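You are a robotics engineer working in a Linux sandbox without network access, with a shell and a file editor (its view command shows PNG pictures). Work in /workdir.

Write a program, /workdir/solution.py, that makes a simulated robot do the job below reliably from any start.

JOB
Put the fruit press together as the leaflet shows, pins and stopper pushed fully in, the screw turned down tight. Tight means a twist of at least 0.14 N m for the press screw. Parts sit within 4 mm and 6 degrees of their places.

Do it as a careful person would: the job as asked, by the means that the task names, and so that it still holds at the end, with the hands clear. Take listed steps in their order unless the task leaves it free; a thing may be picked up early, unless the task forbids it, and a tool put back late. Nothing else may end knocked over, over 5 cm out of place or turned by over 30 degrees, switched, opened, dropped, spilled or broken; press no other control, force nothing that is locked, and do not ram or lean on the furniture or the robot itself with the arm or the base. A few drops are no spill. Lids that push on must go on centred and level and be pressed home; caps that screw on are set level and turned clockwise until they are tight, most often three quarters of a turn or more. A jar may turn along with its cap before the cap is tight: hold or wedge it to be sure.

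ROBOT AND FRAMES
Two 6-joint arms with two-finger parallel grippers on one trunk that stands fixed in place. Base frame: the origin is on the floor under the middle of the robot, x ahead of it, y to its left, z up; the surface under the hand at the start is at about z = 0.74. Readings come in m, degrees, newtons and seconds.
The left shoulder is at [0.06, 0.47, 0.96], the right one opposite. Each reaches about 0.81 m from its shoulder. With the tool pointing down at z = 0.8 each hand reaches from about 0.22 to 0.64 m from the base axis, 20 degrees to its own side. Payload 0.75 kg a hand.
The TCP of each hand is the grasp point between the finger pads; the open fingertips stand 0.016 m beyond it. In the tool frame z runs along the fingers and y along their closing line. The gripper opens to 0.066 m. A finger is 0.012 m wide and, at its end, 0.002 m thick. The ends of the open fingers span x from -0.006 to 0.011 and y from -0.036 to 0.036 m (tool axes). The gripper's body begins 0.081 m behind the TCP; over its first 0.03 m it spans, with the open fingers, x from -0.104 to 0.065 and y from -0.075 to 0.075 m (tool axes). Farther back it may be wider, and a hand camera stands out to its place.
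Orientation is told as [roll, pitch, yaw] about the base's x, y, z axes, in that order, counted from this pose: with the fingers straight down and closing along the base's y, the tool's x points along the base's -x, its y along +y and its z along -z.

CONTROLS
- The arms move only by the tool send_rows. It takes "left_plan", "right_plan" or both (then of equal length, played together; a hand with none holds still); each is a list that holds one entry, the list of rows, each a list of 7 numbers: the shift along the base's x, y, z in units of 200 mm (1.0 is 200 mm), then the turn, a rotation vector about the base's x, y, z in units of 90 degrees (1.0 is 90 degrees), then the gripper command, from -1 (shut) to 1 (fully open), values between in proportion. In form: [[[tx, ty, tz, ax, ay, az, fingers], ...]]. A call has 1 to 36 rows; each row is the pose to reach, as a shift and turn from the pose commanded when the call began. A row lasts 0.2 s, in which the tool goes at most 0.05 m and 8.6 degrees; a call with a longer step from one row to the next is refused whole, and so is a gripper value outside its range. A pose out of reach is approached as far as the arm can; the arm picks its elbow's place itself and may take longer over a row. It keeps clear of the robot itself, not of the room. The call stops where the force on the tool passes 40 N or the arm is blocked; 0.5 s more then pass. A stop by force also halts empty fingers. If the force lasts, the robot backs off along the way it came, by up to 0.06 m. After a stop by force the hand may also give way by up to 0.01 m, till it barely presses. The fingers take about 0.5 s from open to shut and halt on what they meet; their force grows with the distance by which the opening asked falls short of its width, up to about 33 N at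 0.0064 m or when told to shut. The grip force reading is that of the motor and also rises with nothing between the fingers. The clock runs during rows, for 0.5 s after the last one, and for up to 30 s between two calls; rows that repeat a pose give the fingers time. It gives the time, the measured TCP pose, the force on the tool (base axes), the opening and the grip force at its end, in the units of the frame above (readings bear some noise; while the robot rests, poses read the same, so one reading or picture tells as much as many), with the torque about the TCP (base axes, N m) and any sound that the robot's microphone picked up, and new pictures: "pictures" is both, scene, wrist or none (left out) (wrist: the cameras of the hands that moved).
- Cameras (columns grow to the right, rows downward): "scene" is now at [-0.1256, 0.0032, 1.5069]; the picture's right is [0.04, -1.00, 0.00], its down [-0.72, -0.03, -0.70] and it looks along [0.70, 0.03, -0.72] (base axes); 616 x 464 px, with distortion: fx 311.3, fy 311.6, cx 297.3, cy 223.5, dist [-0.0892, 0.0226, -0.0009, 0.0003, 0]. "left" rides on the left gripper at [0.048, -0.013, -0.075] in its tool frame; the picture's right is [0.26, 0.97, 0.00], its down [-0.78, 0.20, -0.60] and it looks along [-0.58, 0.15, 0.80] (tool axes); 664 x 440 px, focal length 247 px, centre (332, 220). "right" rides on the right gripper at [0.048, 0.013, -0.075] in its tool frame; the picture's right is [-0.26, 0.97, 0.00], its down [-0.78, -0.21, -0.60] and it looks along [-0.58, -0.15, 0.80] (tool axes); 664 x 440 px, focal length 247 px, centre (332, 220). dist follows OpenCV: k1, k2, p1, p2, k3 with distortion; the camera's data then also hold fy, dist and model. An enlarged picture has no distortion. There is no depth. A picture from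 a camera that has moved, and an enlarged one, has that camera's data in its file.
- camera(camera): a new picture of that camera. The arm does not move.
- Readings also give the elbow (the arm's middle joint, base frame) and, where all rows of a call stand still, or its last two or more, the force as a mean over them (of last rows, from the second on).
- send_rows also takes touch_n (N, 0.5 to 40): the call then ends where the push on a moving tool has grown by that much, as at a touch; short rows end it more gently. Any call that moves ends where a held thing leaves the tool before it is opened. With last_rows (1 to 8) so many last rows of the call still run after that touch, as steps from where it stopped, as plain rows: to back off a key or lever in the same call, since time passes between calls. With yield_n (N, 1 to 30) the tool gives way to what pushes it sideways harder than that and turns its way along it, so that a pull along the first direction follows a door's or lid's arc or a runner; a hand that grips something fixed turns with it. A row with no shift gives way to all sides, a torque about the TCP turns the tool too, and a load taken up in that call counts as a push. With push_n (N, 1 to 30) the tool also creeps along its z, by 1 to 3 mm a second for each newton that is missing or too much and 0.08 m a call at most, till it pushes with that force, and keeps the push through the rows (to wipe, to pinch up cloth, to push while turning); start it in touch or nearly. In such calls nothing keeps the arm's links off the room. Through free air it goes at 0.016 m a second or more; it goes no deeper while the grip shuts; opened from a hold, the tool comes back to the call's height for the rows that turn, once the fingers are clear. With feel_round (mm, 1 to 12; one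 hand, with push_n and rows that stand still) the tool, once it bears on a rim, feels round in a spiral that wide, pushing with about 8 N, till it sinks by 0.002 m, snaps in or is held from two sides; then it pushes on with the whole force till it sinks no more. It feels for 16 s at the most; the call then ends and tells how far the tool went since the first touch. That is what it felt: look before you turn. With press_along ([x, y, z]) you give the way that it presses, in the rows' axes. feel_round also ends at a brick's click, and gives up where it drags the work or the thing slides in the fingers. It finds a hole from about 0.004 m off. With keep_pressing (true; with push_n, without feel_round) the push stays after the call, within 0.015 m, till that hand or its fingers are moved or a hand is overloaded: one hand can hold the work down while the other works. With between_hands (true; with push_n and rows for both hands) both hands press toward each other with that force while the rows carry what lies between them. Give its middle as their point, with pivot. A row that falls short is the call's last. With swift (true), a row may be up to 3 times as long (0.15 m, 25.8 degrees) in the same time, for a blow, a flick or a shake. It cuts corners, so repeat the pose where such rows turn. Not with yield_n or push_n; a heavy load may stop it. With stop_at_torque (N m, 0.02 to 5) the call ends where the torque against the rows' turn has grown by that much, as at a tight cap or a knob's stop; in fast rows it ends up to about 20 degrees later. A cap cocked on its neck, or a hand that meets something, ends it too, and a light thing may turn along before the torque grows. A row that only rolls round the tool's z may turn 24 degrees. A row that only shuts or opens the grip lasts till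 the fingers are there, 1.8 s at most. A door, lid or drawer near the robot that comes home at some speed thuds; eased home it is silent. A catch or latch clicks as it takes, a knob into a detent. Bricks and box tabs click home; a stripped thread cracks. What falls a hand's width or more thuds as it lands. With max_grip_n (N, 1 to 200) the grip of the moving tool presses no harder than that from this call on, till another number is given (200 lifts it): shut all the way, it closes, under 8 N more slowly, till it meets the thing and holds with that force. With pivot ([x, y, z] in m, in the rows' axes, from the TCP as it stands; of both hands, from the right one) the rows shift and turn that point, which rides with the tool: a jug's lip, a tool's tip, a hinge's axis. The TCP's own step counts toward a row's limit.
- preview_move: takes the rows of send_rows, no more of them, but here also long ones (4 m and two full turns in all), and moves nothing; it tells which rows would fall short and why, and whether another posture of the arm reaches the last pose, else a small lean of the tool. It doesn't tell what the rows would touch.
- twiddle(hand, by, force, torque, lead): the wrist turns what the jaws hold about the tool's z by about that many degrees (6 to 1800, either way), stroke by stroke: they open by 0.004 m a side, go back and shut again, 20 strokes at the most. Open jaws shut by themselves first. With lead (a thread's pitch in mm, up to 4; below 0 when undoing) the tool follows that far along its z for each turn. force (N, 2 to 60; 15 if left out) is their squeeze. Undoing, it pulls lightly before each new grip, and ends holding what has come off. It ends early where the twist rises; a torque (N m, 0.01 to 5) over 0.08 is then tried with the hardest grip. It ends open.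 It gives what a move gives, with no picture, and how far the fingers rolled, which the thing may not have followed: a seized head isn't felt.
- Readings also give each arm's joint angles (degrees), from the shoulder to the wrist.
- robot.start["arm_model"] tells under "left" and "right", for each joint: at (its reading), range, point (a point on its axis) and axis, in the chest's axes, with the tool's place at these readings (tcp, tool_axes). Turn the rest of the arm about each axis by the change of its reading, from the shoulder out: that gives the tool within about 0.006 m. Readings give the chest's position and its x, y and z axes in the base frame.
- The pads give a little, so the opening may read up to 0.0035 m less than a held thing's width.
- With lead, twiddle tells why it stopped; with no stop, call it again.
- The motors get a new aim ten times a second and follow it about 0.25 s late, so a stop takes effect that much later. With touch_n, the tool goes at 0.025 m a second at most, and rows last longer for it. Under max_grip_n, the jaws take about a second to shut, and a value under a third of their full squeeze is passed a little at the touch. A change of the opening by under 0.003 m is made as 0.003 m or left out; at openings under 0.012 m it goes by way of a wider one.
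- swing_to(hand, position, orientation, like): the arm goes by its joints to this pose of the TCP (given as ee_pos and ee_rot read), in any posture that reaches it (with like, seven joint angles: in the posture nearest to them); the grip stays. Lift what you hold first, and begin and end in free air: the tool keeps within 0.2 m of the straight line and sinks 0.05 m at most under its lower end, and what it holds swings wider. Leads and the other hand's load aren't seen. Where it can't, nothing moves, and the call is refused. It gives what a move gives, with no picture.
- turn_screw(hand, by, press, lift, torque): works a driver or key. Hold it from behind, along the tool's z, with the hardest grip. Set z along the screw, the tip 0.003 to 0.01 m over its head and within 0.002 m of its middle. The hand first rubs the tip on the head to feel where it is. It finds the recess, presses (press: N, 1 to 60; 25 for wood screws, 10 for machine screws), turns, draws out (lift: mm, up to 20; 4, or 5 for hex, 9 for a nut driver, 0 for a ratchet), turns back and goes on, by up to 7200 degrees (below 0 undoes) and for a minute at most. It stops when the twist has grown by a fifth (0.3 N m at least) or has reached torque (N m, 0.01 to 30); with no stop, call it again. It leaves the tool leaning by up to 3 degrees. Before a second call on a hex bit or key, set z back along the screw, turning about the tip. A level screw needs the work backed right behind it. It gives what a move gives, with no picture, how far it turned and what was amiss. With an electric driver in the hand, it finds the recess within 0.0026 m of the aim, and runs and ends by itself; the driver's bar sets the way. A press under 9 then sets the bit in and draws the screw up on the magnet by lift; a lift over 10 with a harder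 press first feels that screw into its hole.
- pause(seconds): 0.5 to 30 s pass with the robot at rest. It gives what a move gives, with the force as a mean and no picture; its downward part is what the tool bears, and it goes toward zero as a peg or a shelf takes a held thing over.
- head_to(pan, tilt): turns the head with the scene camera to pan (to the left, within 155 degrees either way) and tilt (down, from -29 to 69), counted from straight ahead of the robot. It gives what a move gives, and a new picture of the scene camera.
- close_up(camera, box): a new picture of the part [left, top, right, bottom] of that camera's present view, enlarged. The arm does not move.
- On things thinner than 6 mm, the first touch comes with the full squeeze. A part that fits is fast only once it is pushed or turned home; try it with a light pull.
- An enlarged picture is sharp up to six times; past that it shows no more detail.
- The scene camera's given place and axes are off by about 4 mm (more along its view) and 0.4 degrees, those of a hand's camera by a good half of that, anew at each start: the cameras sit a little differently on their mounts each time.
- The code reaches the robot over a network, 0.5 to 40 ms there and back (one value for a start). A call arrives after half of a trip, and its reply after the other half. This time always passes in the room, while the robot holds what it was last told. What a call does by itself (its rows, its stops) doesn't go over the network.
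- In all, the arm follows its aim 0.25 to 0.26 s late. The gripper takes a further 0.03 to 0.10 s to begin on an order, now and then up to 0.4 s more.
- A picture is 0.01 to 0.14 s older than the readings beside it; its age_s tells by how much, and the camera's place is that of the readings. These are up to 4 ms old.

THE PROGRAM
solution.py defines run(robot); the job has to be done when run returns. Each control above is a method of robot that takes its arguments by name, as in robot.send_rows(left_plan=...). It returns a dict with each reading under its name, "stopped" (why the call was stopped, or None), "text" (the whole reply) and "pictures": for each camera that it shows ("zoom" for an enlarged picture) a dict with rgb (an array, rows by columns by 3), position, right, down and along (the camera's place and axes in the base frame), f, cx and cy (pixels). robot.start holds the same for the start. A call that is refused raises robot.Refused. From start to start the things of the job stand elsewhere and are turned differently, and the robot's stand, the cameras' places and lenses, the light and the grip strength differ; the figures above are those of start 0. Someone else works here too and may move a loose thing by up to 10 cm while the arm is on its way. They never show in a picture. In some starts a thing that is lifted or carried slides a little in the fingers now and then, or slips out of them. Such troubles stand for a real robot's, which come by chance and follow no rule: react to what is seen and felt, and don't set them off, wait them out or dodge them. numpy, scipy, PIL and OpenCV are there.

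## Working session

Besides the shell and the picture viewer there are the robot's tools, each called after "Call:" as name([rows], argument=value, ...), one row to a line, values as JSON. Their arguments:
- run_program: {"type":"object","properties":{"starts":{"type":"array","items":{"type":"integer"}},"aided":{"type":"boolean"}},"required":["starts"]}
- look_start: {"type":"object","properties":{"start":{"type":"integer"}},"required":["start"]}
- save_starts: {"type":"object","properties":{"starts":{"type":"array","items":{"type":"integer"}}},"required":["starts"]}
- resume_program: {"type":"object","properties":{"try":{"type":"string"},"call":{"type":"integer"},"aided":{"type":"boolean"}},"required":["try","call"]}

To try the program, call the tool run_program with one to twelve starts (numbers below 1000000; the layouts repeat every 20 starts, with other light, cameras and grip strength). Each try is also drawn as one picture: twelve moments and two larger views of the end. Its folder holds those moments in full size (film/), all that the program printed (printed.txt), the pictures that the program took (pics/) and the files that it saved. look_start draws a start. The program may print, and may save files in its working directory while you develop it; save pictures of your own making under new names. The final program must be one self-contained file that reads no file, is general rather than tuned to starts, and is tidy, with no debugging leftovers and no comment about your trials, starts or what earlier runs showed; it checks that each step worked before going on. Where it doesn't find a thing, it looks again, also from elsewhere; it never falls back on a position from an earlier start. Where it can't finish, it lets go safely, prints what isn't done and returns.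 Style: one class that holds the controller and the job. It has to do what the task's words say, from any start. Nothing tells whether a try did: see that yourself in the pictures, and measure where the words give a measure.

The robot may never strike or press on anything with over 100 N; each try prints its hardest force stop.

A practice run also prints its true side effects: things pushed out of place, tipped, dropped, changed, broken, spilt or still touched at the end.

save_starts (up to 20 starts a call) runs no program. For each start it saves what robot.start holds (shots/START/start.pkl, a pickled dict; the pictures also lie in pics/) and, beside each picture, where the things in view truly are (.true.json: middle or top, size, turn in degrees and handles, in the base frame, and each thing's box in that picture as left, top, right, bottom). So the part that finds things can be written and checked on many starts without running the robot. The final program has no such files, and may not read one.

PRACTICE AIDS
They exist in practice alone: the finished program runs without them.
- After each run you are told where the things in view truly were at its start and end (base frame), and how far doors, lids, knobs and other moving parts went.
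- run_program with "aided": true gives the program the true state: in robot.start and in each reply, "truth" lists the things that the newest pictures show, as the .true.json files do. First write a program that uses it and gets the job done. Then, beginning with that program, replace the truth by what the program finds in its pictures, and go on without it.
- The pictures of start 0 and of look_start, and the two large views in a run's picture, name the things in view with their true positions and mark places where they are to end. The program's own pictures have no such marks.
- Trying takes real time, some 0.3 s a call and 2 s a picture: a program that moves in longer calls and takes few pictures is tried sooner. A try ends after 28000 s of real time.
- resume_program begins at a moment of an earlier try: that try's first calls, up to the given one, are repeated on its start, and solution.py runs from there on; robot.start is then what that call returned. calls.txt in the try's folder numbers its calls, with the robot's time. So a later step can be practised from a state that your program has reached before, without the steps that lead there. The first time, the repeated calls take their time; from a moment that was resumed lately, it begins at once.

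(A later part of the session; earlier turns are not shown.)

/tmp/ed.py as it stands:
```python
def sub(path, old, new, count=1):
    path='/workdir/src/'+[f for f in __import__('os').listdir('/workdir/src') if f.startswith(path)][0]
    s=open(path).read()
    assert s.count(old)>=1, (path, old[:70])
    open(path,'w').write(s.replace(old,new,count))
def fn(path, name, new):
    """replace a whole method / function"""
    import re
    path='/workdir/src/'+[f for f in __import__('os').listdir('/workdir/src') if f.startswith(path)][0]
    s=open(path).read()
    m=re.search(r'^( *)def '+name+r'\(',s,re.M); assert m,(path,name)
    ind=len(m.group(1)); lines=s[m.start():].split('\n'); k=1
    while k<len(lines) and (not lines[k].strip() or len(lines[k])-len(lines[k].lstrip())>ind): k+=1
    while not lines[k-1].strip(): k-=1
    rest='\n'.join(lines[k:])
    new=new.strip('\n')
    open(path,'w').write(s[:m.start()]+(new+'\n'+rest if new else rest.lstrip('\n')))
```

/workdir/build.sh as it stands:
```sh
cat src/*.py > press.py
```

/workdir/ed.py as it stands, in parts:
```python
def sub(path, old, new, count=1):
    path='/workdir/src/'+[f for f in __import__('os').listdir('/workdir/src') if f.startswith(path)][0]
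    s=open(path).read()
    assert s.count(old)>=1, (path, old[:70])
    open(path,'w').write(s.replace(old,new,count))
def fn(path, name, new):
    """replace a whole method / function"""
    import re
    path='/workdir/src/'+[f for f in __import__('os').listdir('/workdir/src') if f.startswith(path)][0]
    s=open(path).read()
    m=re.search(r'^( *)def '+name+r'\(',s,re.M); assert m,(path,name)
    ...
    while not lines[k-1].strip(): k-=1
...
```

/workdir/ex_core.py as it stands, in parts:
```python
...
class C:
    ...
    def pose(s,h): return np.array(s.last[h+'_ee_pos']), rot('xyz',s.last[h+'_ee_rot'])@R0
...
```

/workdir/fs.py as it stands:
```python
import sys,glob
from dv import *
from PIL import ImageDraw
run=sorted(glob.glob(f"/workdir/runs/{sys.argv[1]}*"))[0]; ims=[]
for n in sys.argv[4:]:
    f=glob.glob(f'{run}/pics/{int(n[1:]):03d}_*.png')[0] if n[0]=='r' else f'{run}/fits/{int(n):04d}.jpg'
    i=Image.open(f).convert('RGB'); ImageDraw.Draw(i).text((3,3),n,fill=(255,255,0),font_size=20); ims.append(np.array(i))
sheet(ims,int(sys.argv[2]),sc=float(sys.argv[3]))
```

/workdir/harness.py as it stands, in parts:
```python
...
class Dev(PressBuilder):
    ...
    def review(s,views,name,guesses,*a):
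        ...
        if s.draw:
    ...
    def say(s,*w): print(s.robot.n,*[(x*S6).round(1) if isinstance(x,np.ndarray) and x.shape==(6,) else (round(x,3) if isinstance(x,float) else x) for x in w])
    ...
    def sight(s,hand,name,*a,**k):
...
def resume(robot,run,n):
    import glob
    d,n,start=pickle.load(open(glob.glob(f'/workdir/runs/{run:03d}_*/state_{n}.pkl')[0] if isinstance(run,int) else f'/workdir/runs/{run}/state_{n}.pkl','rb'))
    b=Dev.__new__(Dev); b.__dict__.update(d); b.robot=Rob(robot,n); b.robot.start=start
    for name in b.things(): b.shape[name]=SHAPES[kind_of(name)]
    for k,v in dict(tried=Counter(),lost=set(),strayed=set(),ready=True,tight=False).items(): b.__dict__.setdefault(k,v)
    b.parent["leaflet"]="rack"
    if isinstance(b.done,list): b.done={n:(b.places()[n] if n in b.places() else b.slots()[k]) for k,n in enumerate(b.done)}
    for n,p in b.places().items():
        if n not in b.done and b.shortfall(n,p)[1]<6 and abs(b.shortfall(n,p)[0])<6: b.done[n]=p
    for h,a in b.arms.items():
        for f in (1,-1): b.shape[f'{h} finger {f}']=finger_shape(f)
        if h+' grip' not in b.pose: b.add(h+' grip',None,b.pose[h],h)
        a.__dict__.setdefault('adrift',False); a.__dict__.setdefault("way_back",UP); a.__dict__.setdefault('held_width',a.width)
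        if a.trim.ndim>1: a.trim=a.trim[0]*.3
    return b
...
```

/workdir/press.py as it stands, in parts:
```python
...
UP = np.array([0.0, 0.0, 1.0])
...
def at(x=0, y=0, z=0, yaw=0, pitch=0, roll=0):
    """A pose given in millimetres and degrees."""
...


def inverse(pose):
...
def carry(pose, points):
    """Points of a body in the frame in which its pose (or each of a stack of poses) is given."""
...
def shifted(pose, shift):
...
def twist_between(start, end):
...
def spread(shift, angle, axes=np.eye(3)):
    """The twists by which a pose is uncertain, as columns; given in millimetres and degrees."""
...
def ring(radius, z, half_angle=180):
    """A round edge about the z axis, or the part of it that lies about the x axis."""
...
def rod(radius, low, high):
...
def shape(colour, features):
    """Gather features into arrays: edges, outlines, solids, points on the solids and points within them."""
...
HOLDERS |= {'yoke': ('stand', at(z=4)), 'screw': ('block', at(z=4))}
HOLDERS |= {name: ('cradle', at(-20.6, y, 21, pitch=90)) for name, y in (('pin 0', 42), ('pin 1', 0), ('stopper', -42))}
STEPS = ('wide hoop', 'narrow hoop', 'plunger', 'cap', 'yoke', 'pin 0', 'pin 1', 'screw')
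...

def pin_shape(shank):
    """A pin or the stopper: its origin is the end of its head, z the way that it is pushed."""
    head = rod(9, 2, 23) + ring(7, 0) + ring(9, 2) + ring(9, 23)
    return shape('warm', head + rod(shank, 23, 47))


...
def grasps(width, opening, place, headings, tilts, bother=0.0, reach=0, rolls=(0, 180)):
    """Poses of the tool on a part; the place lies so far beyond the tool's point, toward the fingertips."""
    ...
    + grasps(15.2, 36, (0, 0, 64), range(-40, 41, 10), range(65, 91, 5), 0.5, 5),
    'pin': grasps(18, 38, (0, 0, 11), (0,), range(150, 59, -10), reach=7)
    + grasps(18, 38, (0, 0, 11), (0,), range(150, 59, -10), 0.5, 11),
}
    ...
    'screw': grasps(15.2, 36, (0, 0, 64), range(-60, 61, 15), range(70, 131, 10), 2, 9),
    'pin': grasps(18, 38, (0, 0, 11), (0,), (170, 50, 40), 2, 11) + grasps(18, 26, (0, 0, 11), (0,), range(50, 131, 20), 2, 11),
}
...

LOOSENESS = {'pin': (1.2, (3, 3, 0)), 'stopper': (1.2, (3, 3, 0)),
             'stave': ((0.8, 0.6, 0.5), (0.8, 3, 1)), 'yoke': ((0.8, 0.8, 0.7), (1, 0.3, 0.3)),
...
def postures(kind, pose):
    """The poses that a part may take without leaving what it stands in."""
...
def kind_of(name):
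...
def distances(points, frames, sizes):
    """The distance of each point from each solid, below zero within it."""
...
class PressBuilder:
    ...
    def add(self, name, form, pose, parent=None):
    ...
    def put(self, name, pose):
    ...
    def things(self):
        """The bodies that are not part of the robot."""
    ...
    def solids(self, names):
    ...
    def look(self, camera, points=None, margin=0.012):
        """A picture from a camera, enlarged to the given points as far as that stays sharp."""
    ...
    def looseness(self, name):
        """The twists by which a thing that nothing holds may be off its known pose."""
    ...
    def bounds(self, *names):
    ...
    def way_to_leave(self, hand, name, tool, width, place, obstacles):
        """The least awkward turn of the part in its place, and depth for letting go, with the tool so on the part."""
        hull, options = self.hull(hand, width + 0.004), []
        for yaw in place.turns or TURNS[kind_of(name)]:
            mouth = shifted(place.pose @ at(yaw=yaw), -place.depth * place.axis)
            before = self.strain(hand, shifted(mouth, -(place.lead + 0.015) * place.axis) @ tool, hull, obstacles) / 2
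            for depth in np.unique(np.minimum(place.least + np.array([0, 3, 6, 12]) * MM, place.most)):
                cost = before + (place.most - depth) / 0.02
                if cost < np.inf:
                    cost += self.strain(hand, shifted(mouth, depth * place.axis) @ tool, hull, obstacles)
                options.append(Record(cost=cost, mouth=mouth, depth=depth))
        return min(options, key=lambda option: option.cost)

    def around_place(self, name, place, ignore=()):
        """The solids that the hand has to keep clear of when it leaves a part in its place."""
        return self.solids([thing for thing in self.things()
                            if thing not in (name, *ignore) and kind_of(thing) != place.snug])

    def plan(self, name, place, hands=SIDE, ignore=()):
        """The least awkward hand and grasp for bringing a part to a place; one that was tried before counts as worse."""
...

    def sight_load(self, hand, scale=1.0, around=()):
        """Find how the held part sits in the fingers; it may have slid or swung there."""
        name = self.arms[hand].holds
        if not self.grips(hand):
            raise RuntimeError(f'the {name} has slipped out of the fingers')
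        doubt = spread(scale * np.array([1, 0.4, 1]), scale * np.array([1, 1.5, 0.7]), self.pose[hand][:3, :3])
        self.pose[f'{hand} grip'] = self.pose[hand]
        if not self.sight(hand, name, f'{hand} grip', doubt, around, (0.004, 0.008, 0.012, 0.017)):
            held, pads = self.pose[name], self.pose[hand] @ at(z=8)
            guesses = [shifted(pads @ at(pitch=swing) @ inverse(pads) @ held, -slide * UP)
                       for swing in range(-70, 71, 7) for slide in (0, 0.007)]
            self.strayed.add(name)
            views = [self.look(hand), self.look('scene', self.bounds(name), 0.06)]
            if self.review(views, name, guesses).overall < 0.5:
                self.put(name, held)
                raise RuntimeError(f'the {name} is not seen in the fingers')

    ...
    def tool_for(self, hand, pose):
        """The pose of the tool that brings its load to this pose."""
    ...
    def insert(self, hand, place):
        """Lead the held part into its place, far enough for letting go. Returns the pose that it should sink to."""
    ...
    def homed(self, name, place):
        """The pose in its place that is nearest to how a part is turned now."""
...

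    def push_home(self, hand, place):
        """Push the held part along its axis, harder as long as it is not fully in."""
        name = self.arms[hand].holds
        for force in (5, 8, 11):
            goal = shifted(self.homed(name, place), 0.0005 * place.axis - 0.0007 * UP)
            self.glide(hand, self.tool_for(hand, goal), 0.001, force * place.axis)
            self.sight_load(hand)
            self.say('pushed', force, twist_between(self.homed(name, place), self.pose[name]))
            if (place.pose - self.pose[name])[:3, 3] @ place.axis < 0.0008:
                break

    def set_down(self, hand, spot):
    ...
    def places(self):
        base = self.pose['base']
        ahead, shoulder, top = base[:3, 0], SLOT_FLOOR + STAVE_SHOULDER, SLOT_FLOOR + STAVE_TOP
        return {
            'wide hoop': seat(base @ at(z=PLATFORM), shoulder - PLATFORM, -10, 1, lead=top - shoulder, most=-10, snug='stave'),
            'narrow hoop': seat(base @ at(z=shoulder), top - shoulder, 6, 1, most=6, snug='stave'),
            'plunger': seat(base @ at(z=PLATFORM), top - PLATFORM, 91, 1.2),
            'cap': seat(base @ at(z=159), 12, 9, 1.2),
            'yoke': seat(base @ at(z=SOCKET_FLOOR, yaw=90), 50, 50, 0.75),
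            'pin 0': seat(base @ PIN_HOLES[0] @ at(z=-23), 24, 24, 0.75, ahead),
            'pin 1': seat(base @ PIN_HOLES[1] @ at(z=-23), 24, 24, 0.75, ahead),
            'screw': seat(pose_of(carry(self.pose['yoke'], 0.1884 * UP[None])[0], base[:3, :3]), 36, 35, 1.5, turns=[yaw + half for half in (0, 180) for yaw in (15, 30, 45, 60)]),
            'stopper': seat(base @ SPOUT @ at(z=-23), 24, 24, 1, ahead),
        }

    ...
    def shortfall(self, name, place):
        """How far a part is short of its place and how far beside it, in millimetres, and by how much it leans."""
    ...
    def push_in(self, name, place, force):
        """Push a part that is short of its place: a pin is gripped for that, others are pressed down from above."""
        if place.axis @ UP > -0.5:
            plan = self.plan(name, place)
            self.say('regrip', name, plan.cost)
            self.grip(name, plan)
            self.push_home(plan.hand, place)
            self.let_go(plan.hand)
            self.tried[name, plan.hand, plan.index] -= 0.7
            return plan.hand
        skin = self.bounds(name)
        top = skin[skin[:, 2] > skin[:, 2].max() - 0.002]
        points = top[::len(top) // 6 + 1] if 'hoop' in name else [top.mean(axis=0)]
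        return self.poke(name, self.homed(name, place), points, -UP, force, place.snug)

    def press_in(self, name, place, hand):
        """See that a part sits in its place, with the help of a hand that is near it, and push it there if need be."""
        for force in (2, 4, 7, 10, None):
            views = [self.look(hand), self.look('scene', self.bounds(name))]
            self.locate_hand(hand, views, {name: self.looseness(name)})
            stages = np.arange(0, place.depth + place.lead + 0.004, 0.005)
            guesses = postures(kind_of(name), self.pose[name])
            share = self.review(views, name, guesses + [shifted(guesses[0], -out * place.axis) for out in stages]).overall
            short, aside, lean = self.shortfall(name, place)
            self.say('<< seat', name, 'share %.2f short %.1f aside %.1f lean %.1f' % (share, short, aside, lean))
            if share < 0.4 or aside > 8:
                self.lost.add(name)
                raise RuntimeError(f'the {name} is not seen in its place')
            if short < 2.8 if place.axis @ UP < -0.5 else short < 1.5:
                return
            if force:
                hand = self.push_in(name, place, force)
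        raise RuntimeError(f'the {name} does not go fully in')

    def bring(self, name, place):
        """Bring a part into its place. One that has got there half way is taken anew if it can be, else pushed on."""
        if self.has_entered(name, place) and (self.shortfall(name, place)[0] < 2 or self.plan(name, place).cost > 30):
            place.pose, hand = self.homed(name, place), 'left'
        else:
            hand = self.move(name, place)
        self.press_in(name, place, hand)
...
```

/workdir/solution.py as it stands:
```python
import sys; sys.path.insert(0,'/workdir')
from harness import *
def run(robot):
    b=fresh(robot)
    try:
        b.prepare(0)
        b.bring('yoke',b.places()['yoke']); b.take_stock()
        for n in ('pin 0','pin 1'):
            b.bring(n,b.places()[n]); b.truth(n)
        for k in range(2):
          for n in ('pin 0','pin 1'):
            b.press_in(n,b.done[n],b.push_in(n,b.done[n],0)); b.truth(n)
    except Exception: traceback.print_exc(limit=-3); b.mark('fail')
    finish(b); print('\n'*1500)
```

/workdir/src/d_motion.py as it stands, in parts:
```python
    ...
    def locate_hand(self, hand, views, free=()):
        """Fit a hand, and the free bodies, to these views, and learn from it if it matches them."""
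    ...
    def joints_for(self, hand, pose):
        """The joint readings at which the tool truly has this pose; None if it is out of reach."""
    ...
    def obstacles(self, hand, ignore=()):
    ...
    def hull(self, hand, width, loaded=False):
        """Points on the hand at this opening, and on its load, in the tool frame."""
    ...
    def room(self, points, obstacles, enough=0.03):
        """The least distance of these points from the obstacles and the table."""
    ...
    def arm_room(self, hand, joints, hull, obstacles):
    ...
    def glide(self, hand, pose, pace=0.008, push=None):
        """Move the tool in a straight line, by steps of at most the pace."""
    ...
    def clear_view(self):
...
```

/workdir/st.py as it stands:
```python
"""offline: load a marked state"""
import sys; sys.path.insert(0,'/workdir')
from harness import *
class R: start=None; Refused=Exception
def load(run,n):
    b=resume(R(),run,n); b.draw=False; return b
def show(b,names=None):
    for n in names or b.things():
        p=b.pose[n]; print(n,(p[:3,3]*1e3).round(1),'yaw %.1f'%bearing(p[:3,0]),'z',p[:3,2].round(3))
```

View /workdir/tmp/m.png

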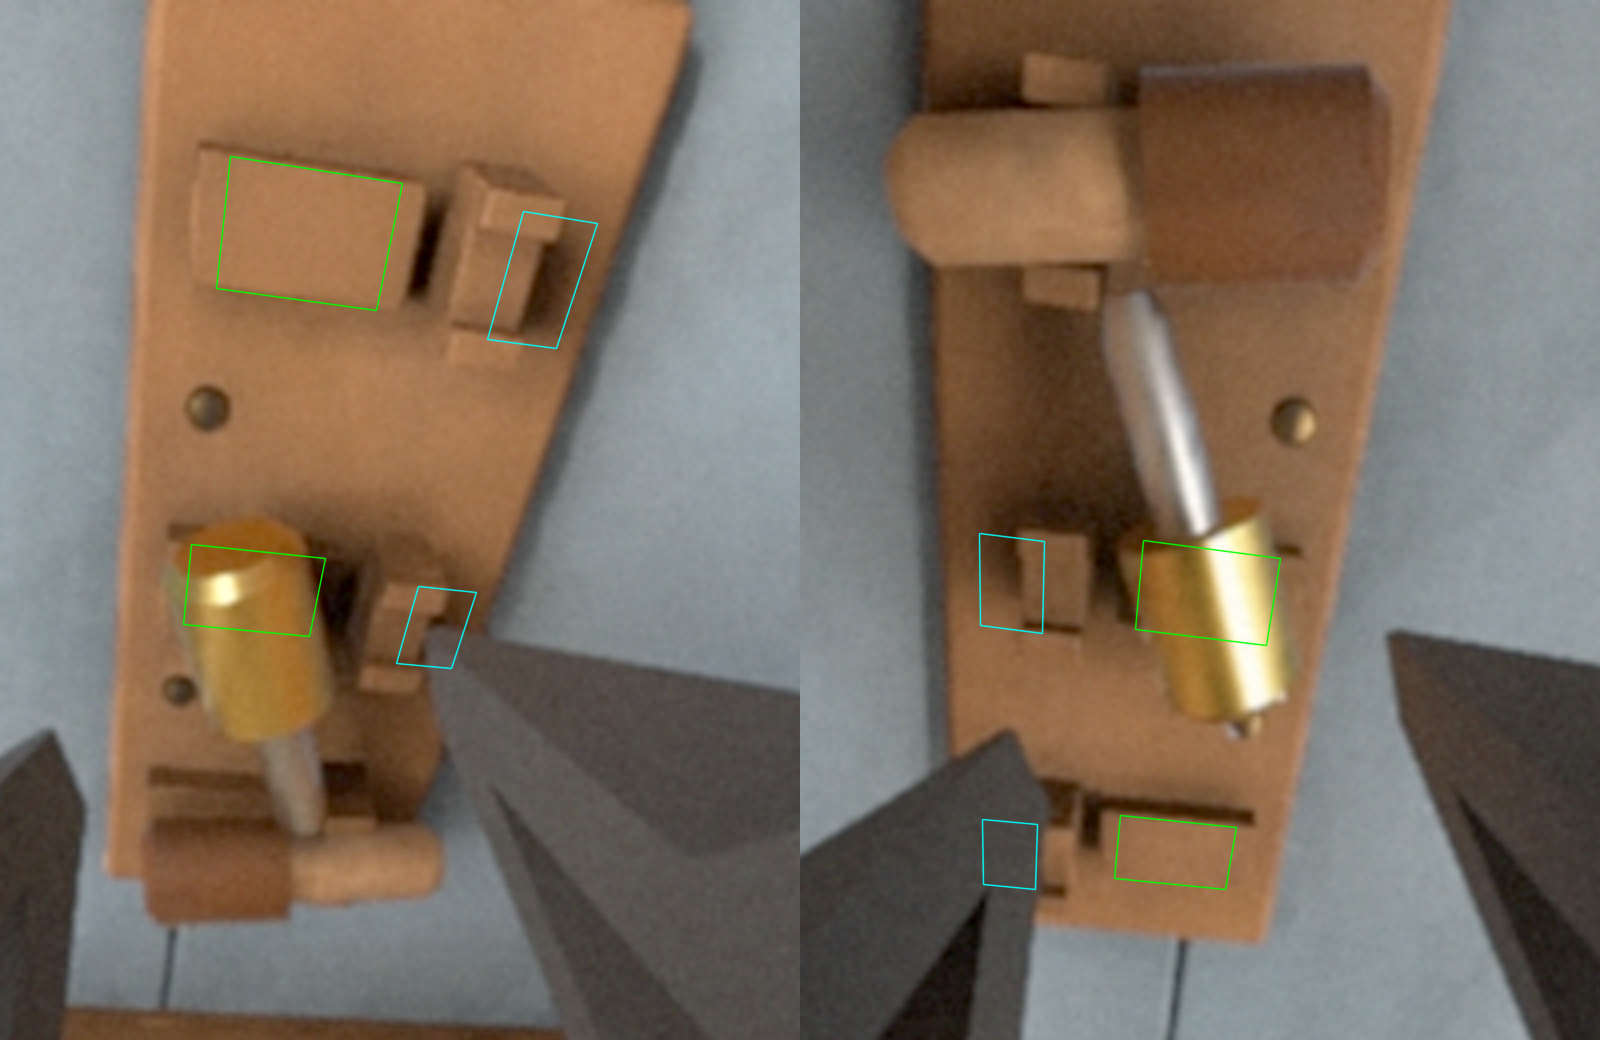

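```bash
cd /workdir && python fs.py 041_start44 2 0.9 119 120 133 134
```

```text
(no output)
```

View /workdir/tmp/m.png

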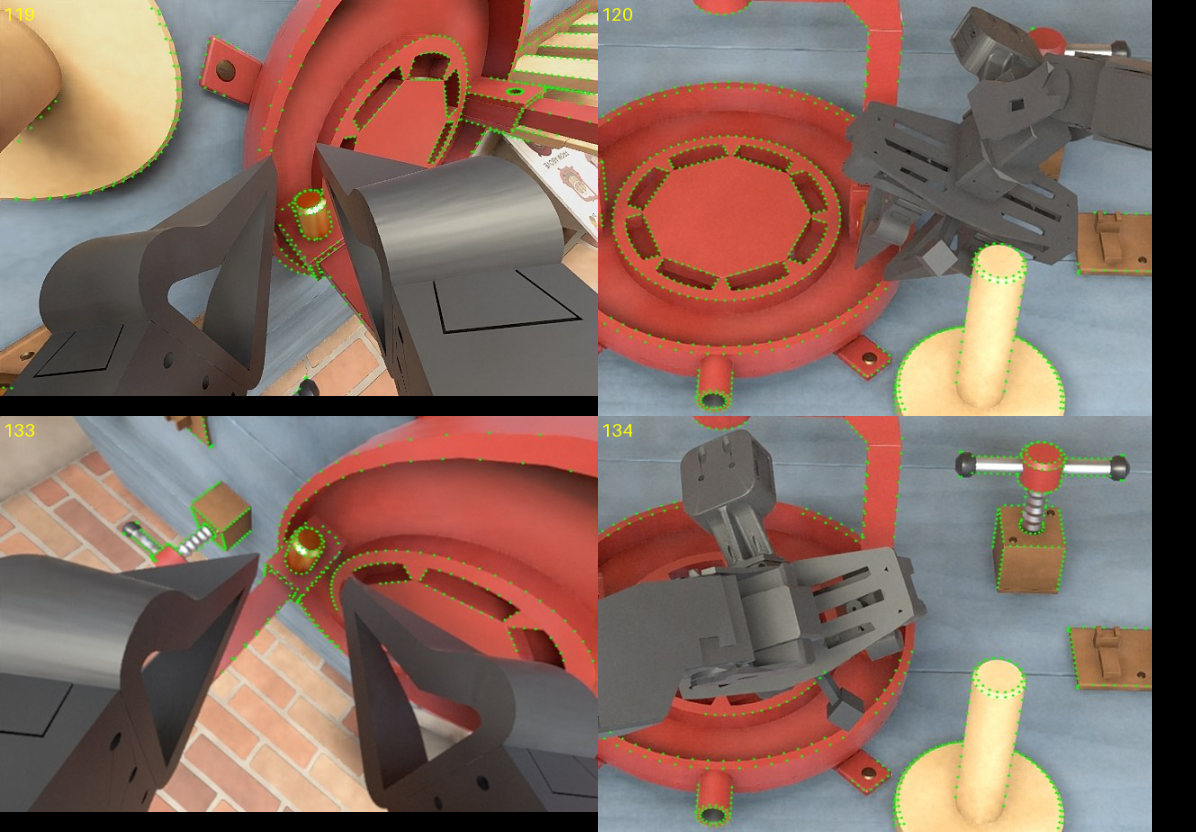

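```bash
cd /workdir && cat > tmp/t1.py <<'E'
from st import *
b=load('041_start43',143); hand='left'; arm=b.arms[hand]
print(arm.joints, b.pose[hand])
obst=b.obstacles(hand); hull=b.hull(hand,arm.width,True)
print('room',b.arm_room(hand,arm.joints,hull,obst))
for n in b.things()+['right','right forearm']:
    if n!='pin 1':
        r=b.arm_room(hand,arm.joints,hull,b.solids([n]))
        if r<0.03: print(n,r)
place=b.places()['pin 1']; name='pin 1'
leave=b.way_to_leave(hand,name,inverse(b.pose[name])@b.pose[hand],arm.width,place,b.around_place(name,place))
tool=b.tool_for(hand,shifted(leave.mouth,-0.025*place.axis)); goal=b.joints_for(hand,tool); print(goal,tool)
for n in b.things():
    if n!='pin 1':
        r=b.arm_room(hand,goal,hull,b.solids([n]))
        if r<0.03: print(n,r)
E
PYTHONPATH=. python tmp/t1.py
```

```text
Traceback (most recent call last):
  File "/workdir/tmp/t1.py", line 1, in <module>
    from st import *
  File "/workdir/st.py", line 3, in <module>
    from harness import *
  File "/workdir/harness.py", line 4, in <module>
    import press
  File "/workdir/press.py", line 11, in <module>
    import cv2
ModuleNotFoundError: No module named 'cv2'
```

```bash
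cd /workdir && cat > r.sh <<'E'
# run a scratch script from tmp/ with /workdir importable
python -c "import sys; sys.path.insert(0,'/workdir'); sys.argv=sys.argv[1:]; exec(compile(open(sys.argv[0]).read(),sys.argv[0],'exec'))" "$@"
E
sh r.sh tmp/t1.py
```

```text
[-63.3   47.75  68.68   8.59  57.91 -69.91] [[-0.98  0.01  0.19  0.33]
 [ 0.    1.   -0.01  0.  ]
 [-0.19 -0.01 -0.98  0.78]
 [ 0.    0.    0.    1.  ]]
room 0.023374560457057658
base 0.023374560457057658
rack 0.023374560457057658
stand 0.023374560457057658
block 0.023374560457057658
cradle 0.023374560457057658
plunger 0.023374560457057658
cap 0.023374560457057658
wide hoop 0.023374560457057658
narrow hoop 0.023374560457057658
stave 0 0.023374560457057658
stave 1 0.023374560457057658
stave 2 0.023374560457057658
stave 3 0.023374560457057658
stave 4 0.023374560457057658
stave 5 0.023374560457057658
stave 6 0.023374560457057658
stave 7 0.023374560457057658
yoke 0.023374560457057658
screw 0.023374560457057658
pin 0 0.023374560457057658
stopper 0.023374560457057658
leaflet 0.023374560457057658
right 0.023374560457057658
right forearm 0.023374560457057658
[-37.06  44.32  69.4    5.17  57.22 -40.91] [[-0.98  0.02  0.18  0.51]
 [ 0.02  1.   -0.    0.16]
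 [-0.18  0.   -0.98  0.81]
 [ 0.    0.    0.    1.  ]]
base 0.007290211013878497
yoke 0.00011015505311801586
```

```bash
cd /workdir && cat >> tmp/t1.py <<'E'
print('---',leave.cost)
for d in range(-30,25,5):
    tool=b.tool_for(hand,shifted(leave.mouth,d*MM*place.axis))
    P=carry(tool,b.hull(hand,arm.width+.004)); D=distances(P,*b.solids(['yoke'])); i=np.unravel_index(D.argmin(),D.shape)
    print(d,D.min(),(b.hull(hand,arm.width+.004)[i[0]]*1e3).round(), P[i[0]])
E
sh r.sh tmp/t1.py | sed -n '/---/,$p'
```

```text
--- 0.9802950567401694
-30 -0.004409808439013584 [-104.    0. -128.] [0.59 0.16 0.96]
-25 0.000105902638676777 [-104.  -12. -128.] [0.59 0.14 0.96]
-20 0.0051058845354742905 [-104.  -12. -128.] [0.6  0.14 0.96]
-15 0.0061844224332426034 [ -92.  -23. -128.] [0.59 0.13 0.95]
-10 0.007188742347015735 [ -92.  -23. -128.] [0.6  0.13 0.95]
-5 0.002513720067075017 [-58.   0. -81.] [0.58 0.16 0.9 ]
0 -0.0024862618297224965 [-58.   0. -81.] [0.58 0.16 0.9 ]
5 -0.006413756273479992 [-58.   0. -81.] [0.59 0.16 0.9 ]
10 -0.0037941990565687495 [ -58.    7. -105.] [0.59 0.16 0.93]
15 -0.006084677275709096 [ -58.   -7. -135.] [0.59 0.15 0.96]
20 -0.0013463029799109646 [ -58.   -7. -135.] [0.59 0.15 0.96]
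```

```bash
cd /workdir && python - <<'E'
from ed import *
fn('a','pin_shape','''def pin_shape(shank):
    """A pin or the stopper: its origin is the middle of its shank, z the way that it is pushed."""
    head = rod(9, -33, -12) + ring(7, -35) + ring(9, -33) + ring(9, -12)
    return shape('warm', head + rod(shank, -12, 12))
''')
sub('a',"at(-20.6, y, 21, pitch=90)","at(14.4, y, 21, pitch=90)")
sub('a',"""    'pin': grasps(18, 38, (0, 0, 11), (0,), range(150, 59, -10), reach=7)
    + grasps(18, 38, (0, 0, 11), (0,), range(150, 59, -10), 0.5, 11),""","""    'pin': grasps(18, 38, (0, 0, -24), (0,), range(150, 59, -10), reach=7)
    + grasps(18, 38, (0, 0, -24), (0,), range(150, 59, -10), 0.5, 11),""")
sub('a',"""    'pin': grasps(18, 38, (0, 0, 11), (0,), (170, 50, 40), 2, 11) + grasps(18, 26, (0, 0, 11), (0,), range(50, 131, 20), 2, 11),""",
"""    'pin': grasps(18, 38, (0, 0, -24), (0,), (170, 50, 40), 2, 11)
    + grasps(18, 26, (0, 0, -24), (0,), range(50, 131, 20), 2, 11),""")
sub('a',"""LOOSENESS = {'pin': (1.2, (3, 3, 0)), 'stopper': (1.2, (3, 3, 0)),""","""LOOSENESS = {'pin': ((0.7, 0.7, 1.5), (3, 3, 0)), 'stopper': ((0.7, 0.7, 1.5), (3, 3, 0)),""")
sub('g',"PIN_HOLES[0] @ at(z=-23)","PIN_HOLES[0] @ at(z=12)")
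sub('g',"PIN_HOLES[1] @ at(z=-23)","PIN_HOLES[1] @ at(z=12)")
sub('g',"SPOUT @ at(z=-23)","SPOUT @ at(z=12)")
sub('f','''                options.append(Record(cost=cost, mouth=mouth, depth=depth))
        return min(options, key=lambda option: option.cost)
''','''                options.append(Record(cost=cost, mouth=mouth, depth=depth))
        for option in sorted(options, key=lambda option: option.cost):
            stages = np.arange(-place.lead - 0.025, option.depth, 0.008)
            if option.cost == np.inf or all(self.room(carry(shifted(option.mouth, depth * place.axis) @ tool, hull),
                                                      obstacles) > 0 for depth in stages):
                return option
        return Record(cost=np.inf)
''')
fn('f','push_home','''    def push_home(self, hand, place):
        """Push the held part along its axis, harder as long as it is not seen to be fully in."""
        name = self.arms[hand].holds
        for force in (5, 8, 11):
            goal = shifted(self.homed(name, place), 0.0005 * place.axis - 0.0007 * UP)
            self.glide(hand, self.tool_for(hand, goal), 0.001, force * place.axis)
            self.sight(hand, name, f'{hand} grip', self.slack(hand, 1))
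            self.say('pushed', force, twist_between(self.homed(name, place), self.pose[name]))
            if (place.pose - self.pose[name])[:3, 3] @ place.axis < 0.001:
                break
''')
sub('f','''        doubt = spread(scale * np.array([1, 0.4, 1]), scale * np.array([1, 1.5, 0.7]), self.pose[hand][:3, :3])
        self.pose[f'{hand} grip'] = self.pose[hand]
        if not self.sight(hand, name, f'{hand} grip', doubt, around, (0.004, 0.008, 0.012, 0.017)):''','''        if not self.sight(hand, name, f'{hand} grip', self.slack(hand, scale), around, (0.004, 0.008, 0.012, 0.017)):''')
sub('f','''    def sight_load(self''','''    def slack(self, hand, scale):
        """The twists by which the held part may be off its known pose in the fingers."""
        self.pose[f'{hand} grip'] = self.pose[hand]
        return spread(scale * np.array([1, 0.4, 1]), scale * np.array([1, 1.5, 0.7]), self.pose[hand][:3, :3])

    def sight_load(self''')
sub('g',"self.tried[name, plan.hand, plan.index] -= 0.7","self.tried[name, plan.hand, plan.index] -= 0.9")
fn('g','press_in','''    def press_in(self, name, place, hand):
        """See that a part sits in its place, with the help of a hand that is near it, and push it there if need be."""
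        level = place.axis @ UP > -0.5
        for force in (2, 4, 7, 10, None):
            if level:
                self.clear_view()
                views = [self.look('scene', self.bounds(name))]
                self.put(name, self.homed(name, place))
            else:
                views = [self.look(hand), self.look('scene', self.bounds(name))]
                self.locate_hand(hand, views, {name: self.looseness(name)})
            stages = np.arange(0, place.depth + place.lead + 0.004, 0.005)
            guesses = postures(kind_of(name), self.pose[name])
            share = self.review(views, name, guesses + [shifted(guesses[0], -out * place.axis) for out in stages]).overall
            short, aside, lean = self.shortfall(name, place)
            self.say('<< seat', name, 'share %.2f short %.1f aside %.1f lean %.1f' % (share, short, aside, lean))
            if share < 0.4 or aside > 8:
                self.lost.add(name)
                raise RuntimeError(f'the {name} is not seen in its place')
            if short < (1.8 if level and force else 2.8):
                return
            if force:
                hand = self.push_in(name, place, force)
        raise RuntimeError(f'the {name} does not go fully in')
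''')
s=open('harness.py').read()
s=s.replace('''    b.parent["leaflet"]="rack"
''','''    b.parent["leaflet"]="rack"
    if int(str(run)[:3])<42:
        for n in ('pin 0','pin 1','stopper'):
            b.pose[n]=b.pose[n]@at(z=35)
            if not isinstance(b.done,list) and n in b.done: b.done[n].pose=b.done[n].pose@at(z=35)
''')
open('harness.py','w').write(s)
E
sh build.sh; cat tmp/sol_full.py; cat dv.py | head -30
```

```text
import sys; sys.path.insert(0,'/workdir')
from harness import *
def run(robot):
    b=fresh(robot)
    try: b.build()
    except Exception: traceback.print_exc(limit=-3); b.mark('fail')
    finish(b); print('\n'*1500)
"""offline helpers"""
import pickle, glob, json, time
from press import *
from PIL import Image
np.set_printoptions(precision=2,suppress=True,linewidth=200)
def overlay(b,view,names=None,sc=1):
    im=cv2.resize((255*(view.rgb/255.)**.75).astype(np.uint8),None,fx=sc,fy=sc,interpolation=cv2.INTER_CUBIC)
    s=b.samples(view,names or b.things())
    for u in s.where: cv2.circle(im,tuple((((u+.5)*sc-.5)*16).astype(int)),13,(0,255,0),-1,cv2.LINE_AA,4)
    return im
def sheet(ims,cols=2,out='/workdir/tmp/m.png',sc=1):
    ims=[cv2.resize(i,None,fx=sc,fy=sc,interpolation=cv2.INTER_AREA) for i in ims]
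    w=max(i.shape[1] for i in ims);h=max(i.shape[0] for i in ims); o=np.zeros((h*((len(ims)+cols-1)//cols),w*cols,3),np.uint8)
    for j,i in enumerate(ims): o[(j//cols)*h:(j//cols)*h+i.shape[0],(j%cols)*w:(j%cols)*w+i.shape[1]]=i
    Image.fromarray(o).save(out)
def true_world(b,layout):
    Z=740
    b.add('base',SHAPES['base'],at(585,50,Z)); b.add('rack',SHAPES['rack'],at(630,345,Z))
    for k,p in enumerate(POCKETS): b.add(f'stave {k}',SHAPES['stave'],b.pose['rack']@p)
    b.add('stand',SHAPES['stand'],at(565,-385,Z)); b.add('yoke',SHAPES['yoke'],at(565,-385,Z+4))
    b.add('block',SHAPES['block'],at(685.3,-165,Z)); b.add('screw',SHAPES['screw'],at(685.3,-165,Z+4))
    b.add('cradle',SHAPES['cradle'],at(591.7,-255,Z)); b.add('leaflet',SHAPES['leaflet'],b.pose['rack'])
    for n,s,p in zip(('pin 0','pin 1','stopper'),('pin','pin','stopper'),PIN_SEATS): b.add(n,SHAPES[s],b.pose['cradle']@p)
    for f in glob.glob(f'/workdir/shots/{layout%20}/pics/*.true.json'):
      for t in json.load(open(f))['things']:
        n={'wide black hoop':'wide hoop','narrow bright hoop':'narrow hoop','press plunger':'plunger','thrust cap':'cap'}.get(t['name'])
        if n: b.add(n,SHAPES[n],at(1000*t['centre'][0],1000*t['centre'][1],Z))
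```

```bash
cd /workdir && cp tmp/sol_full.py solution.py
```

```text
(no output)
```

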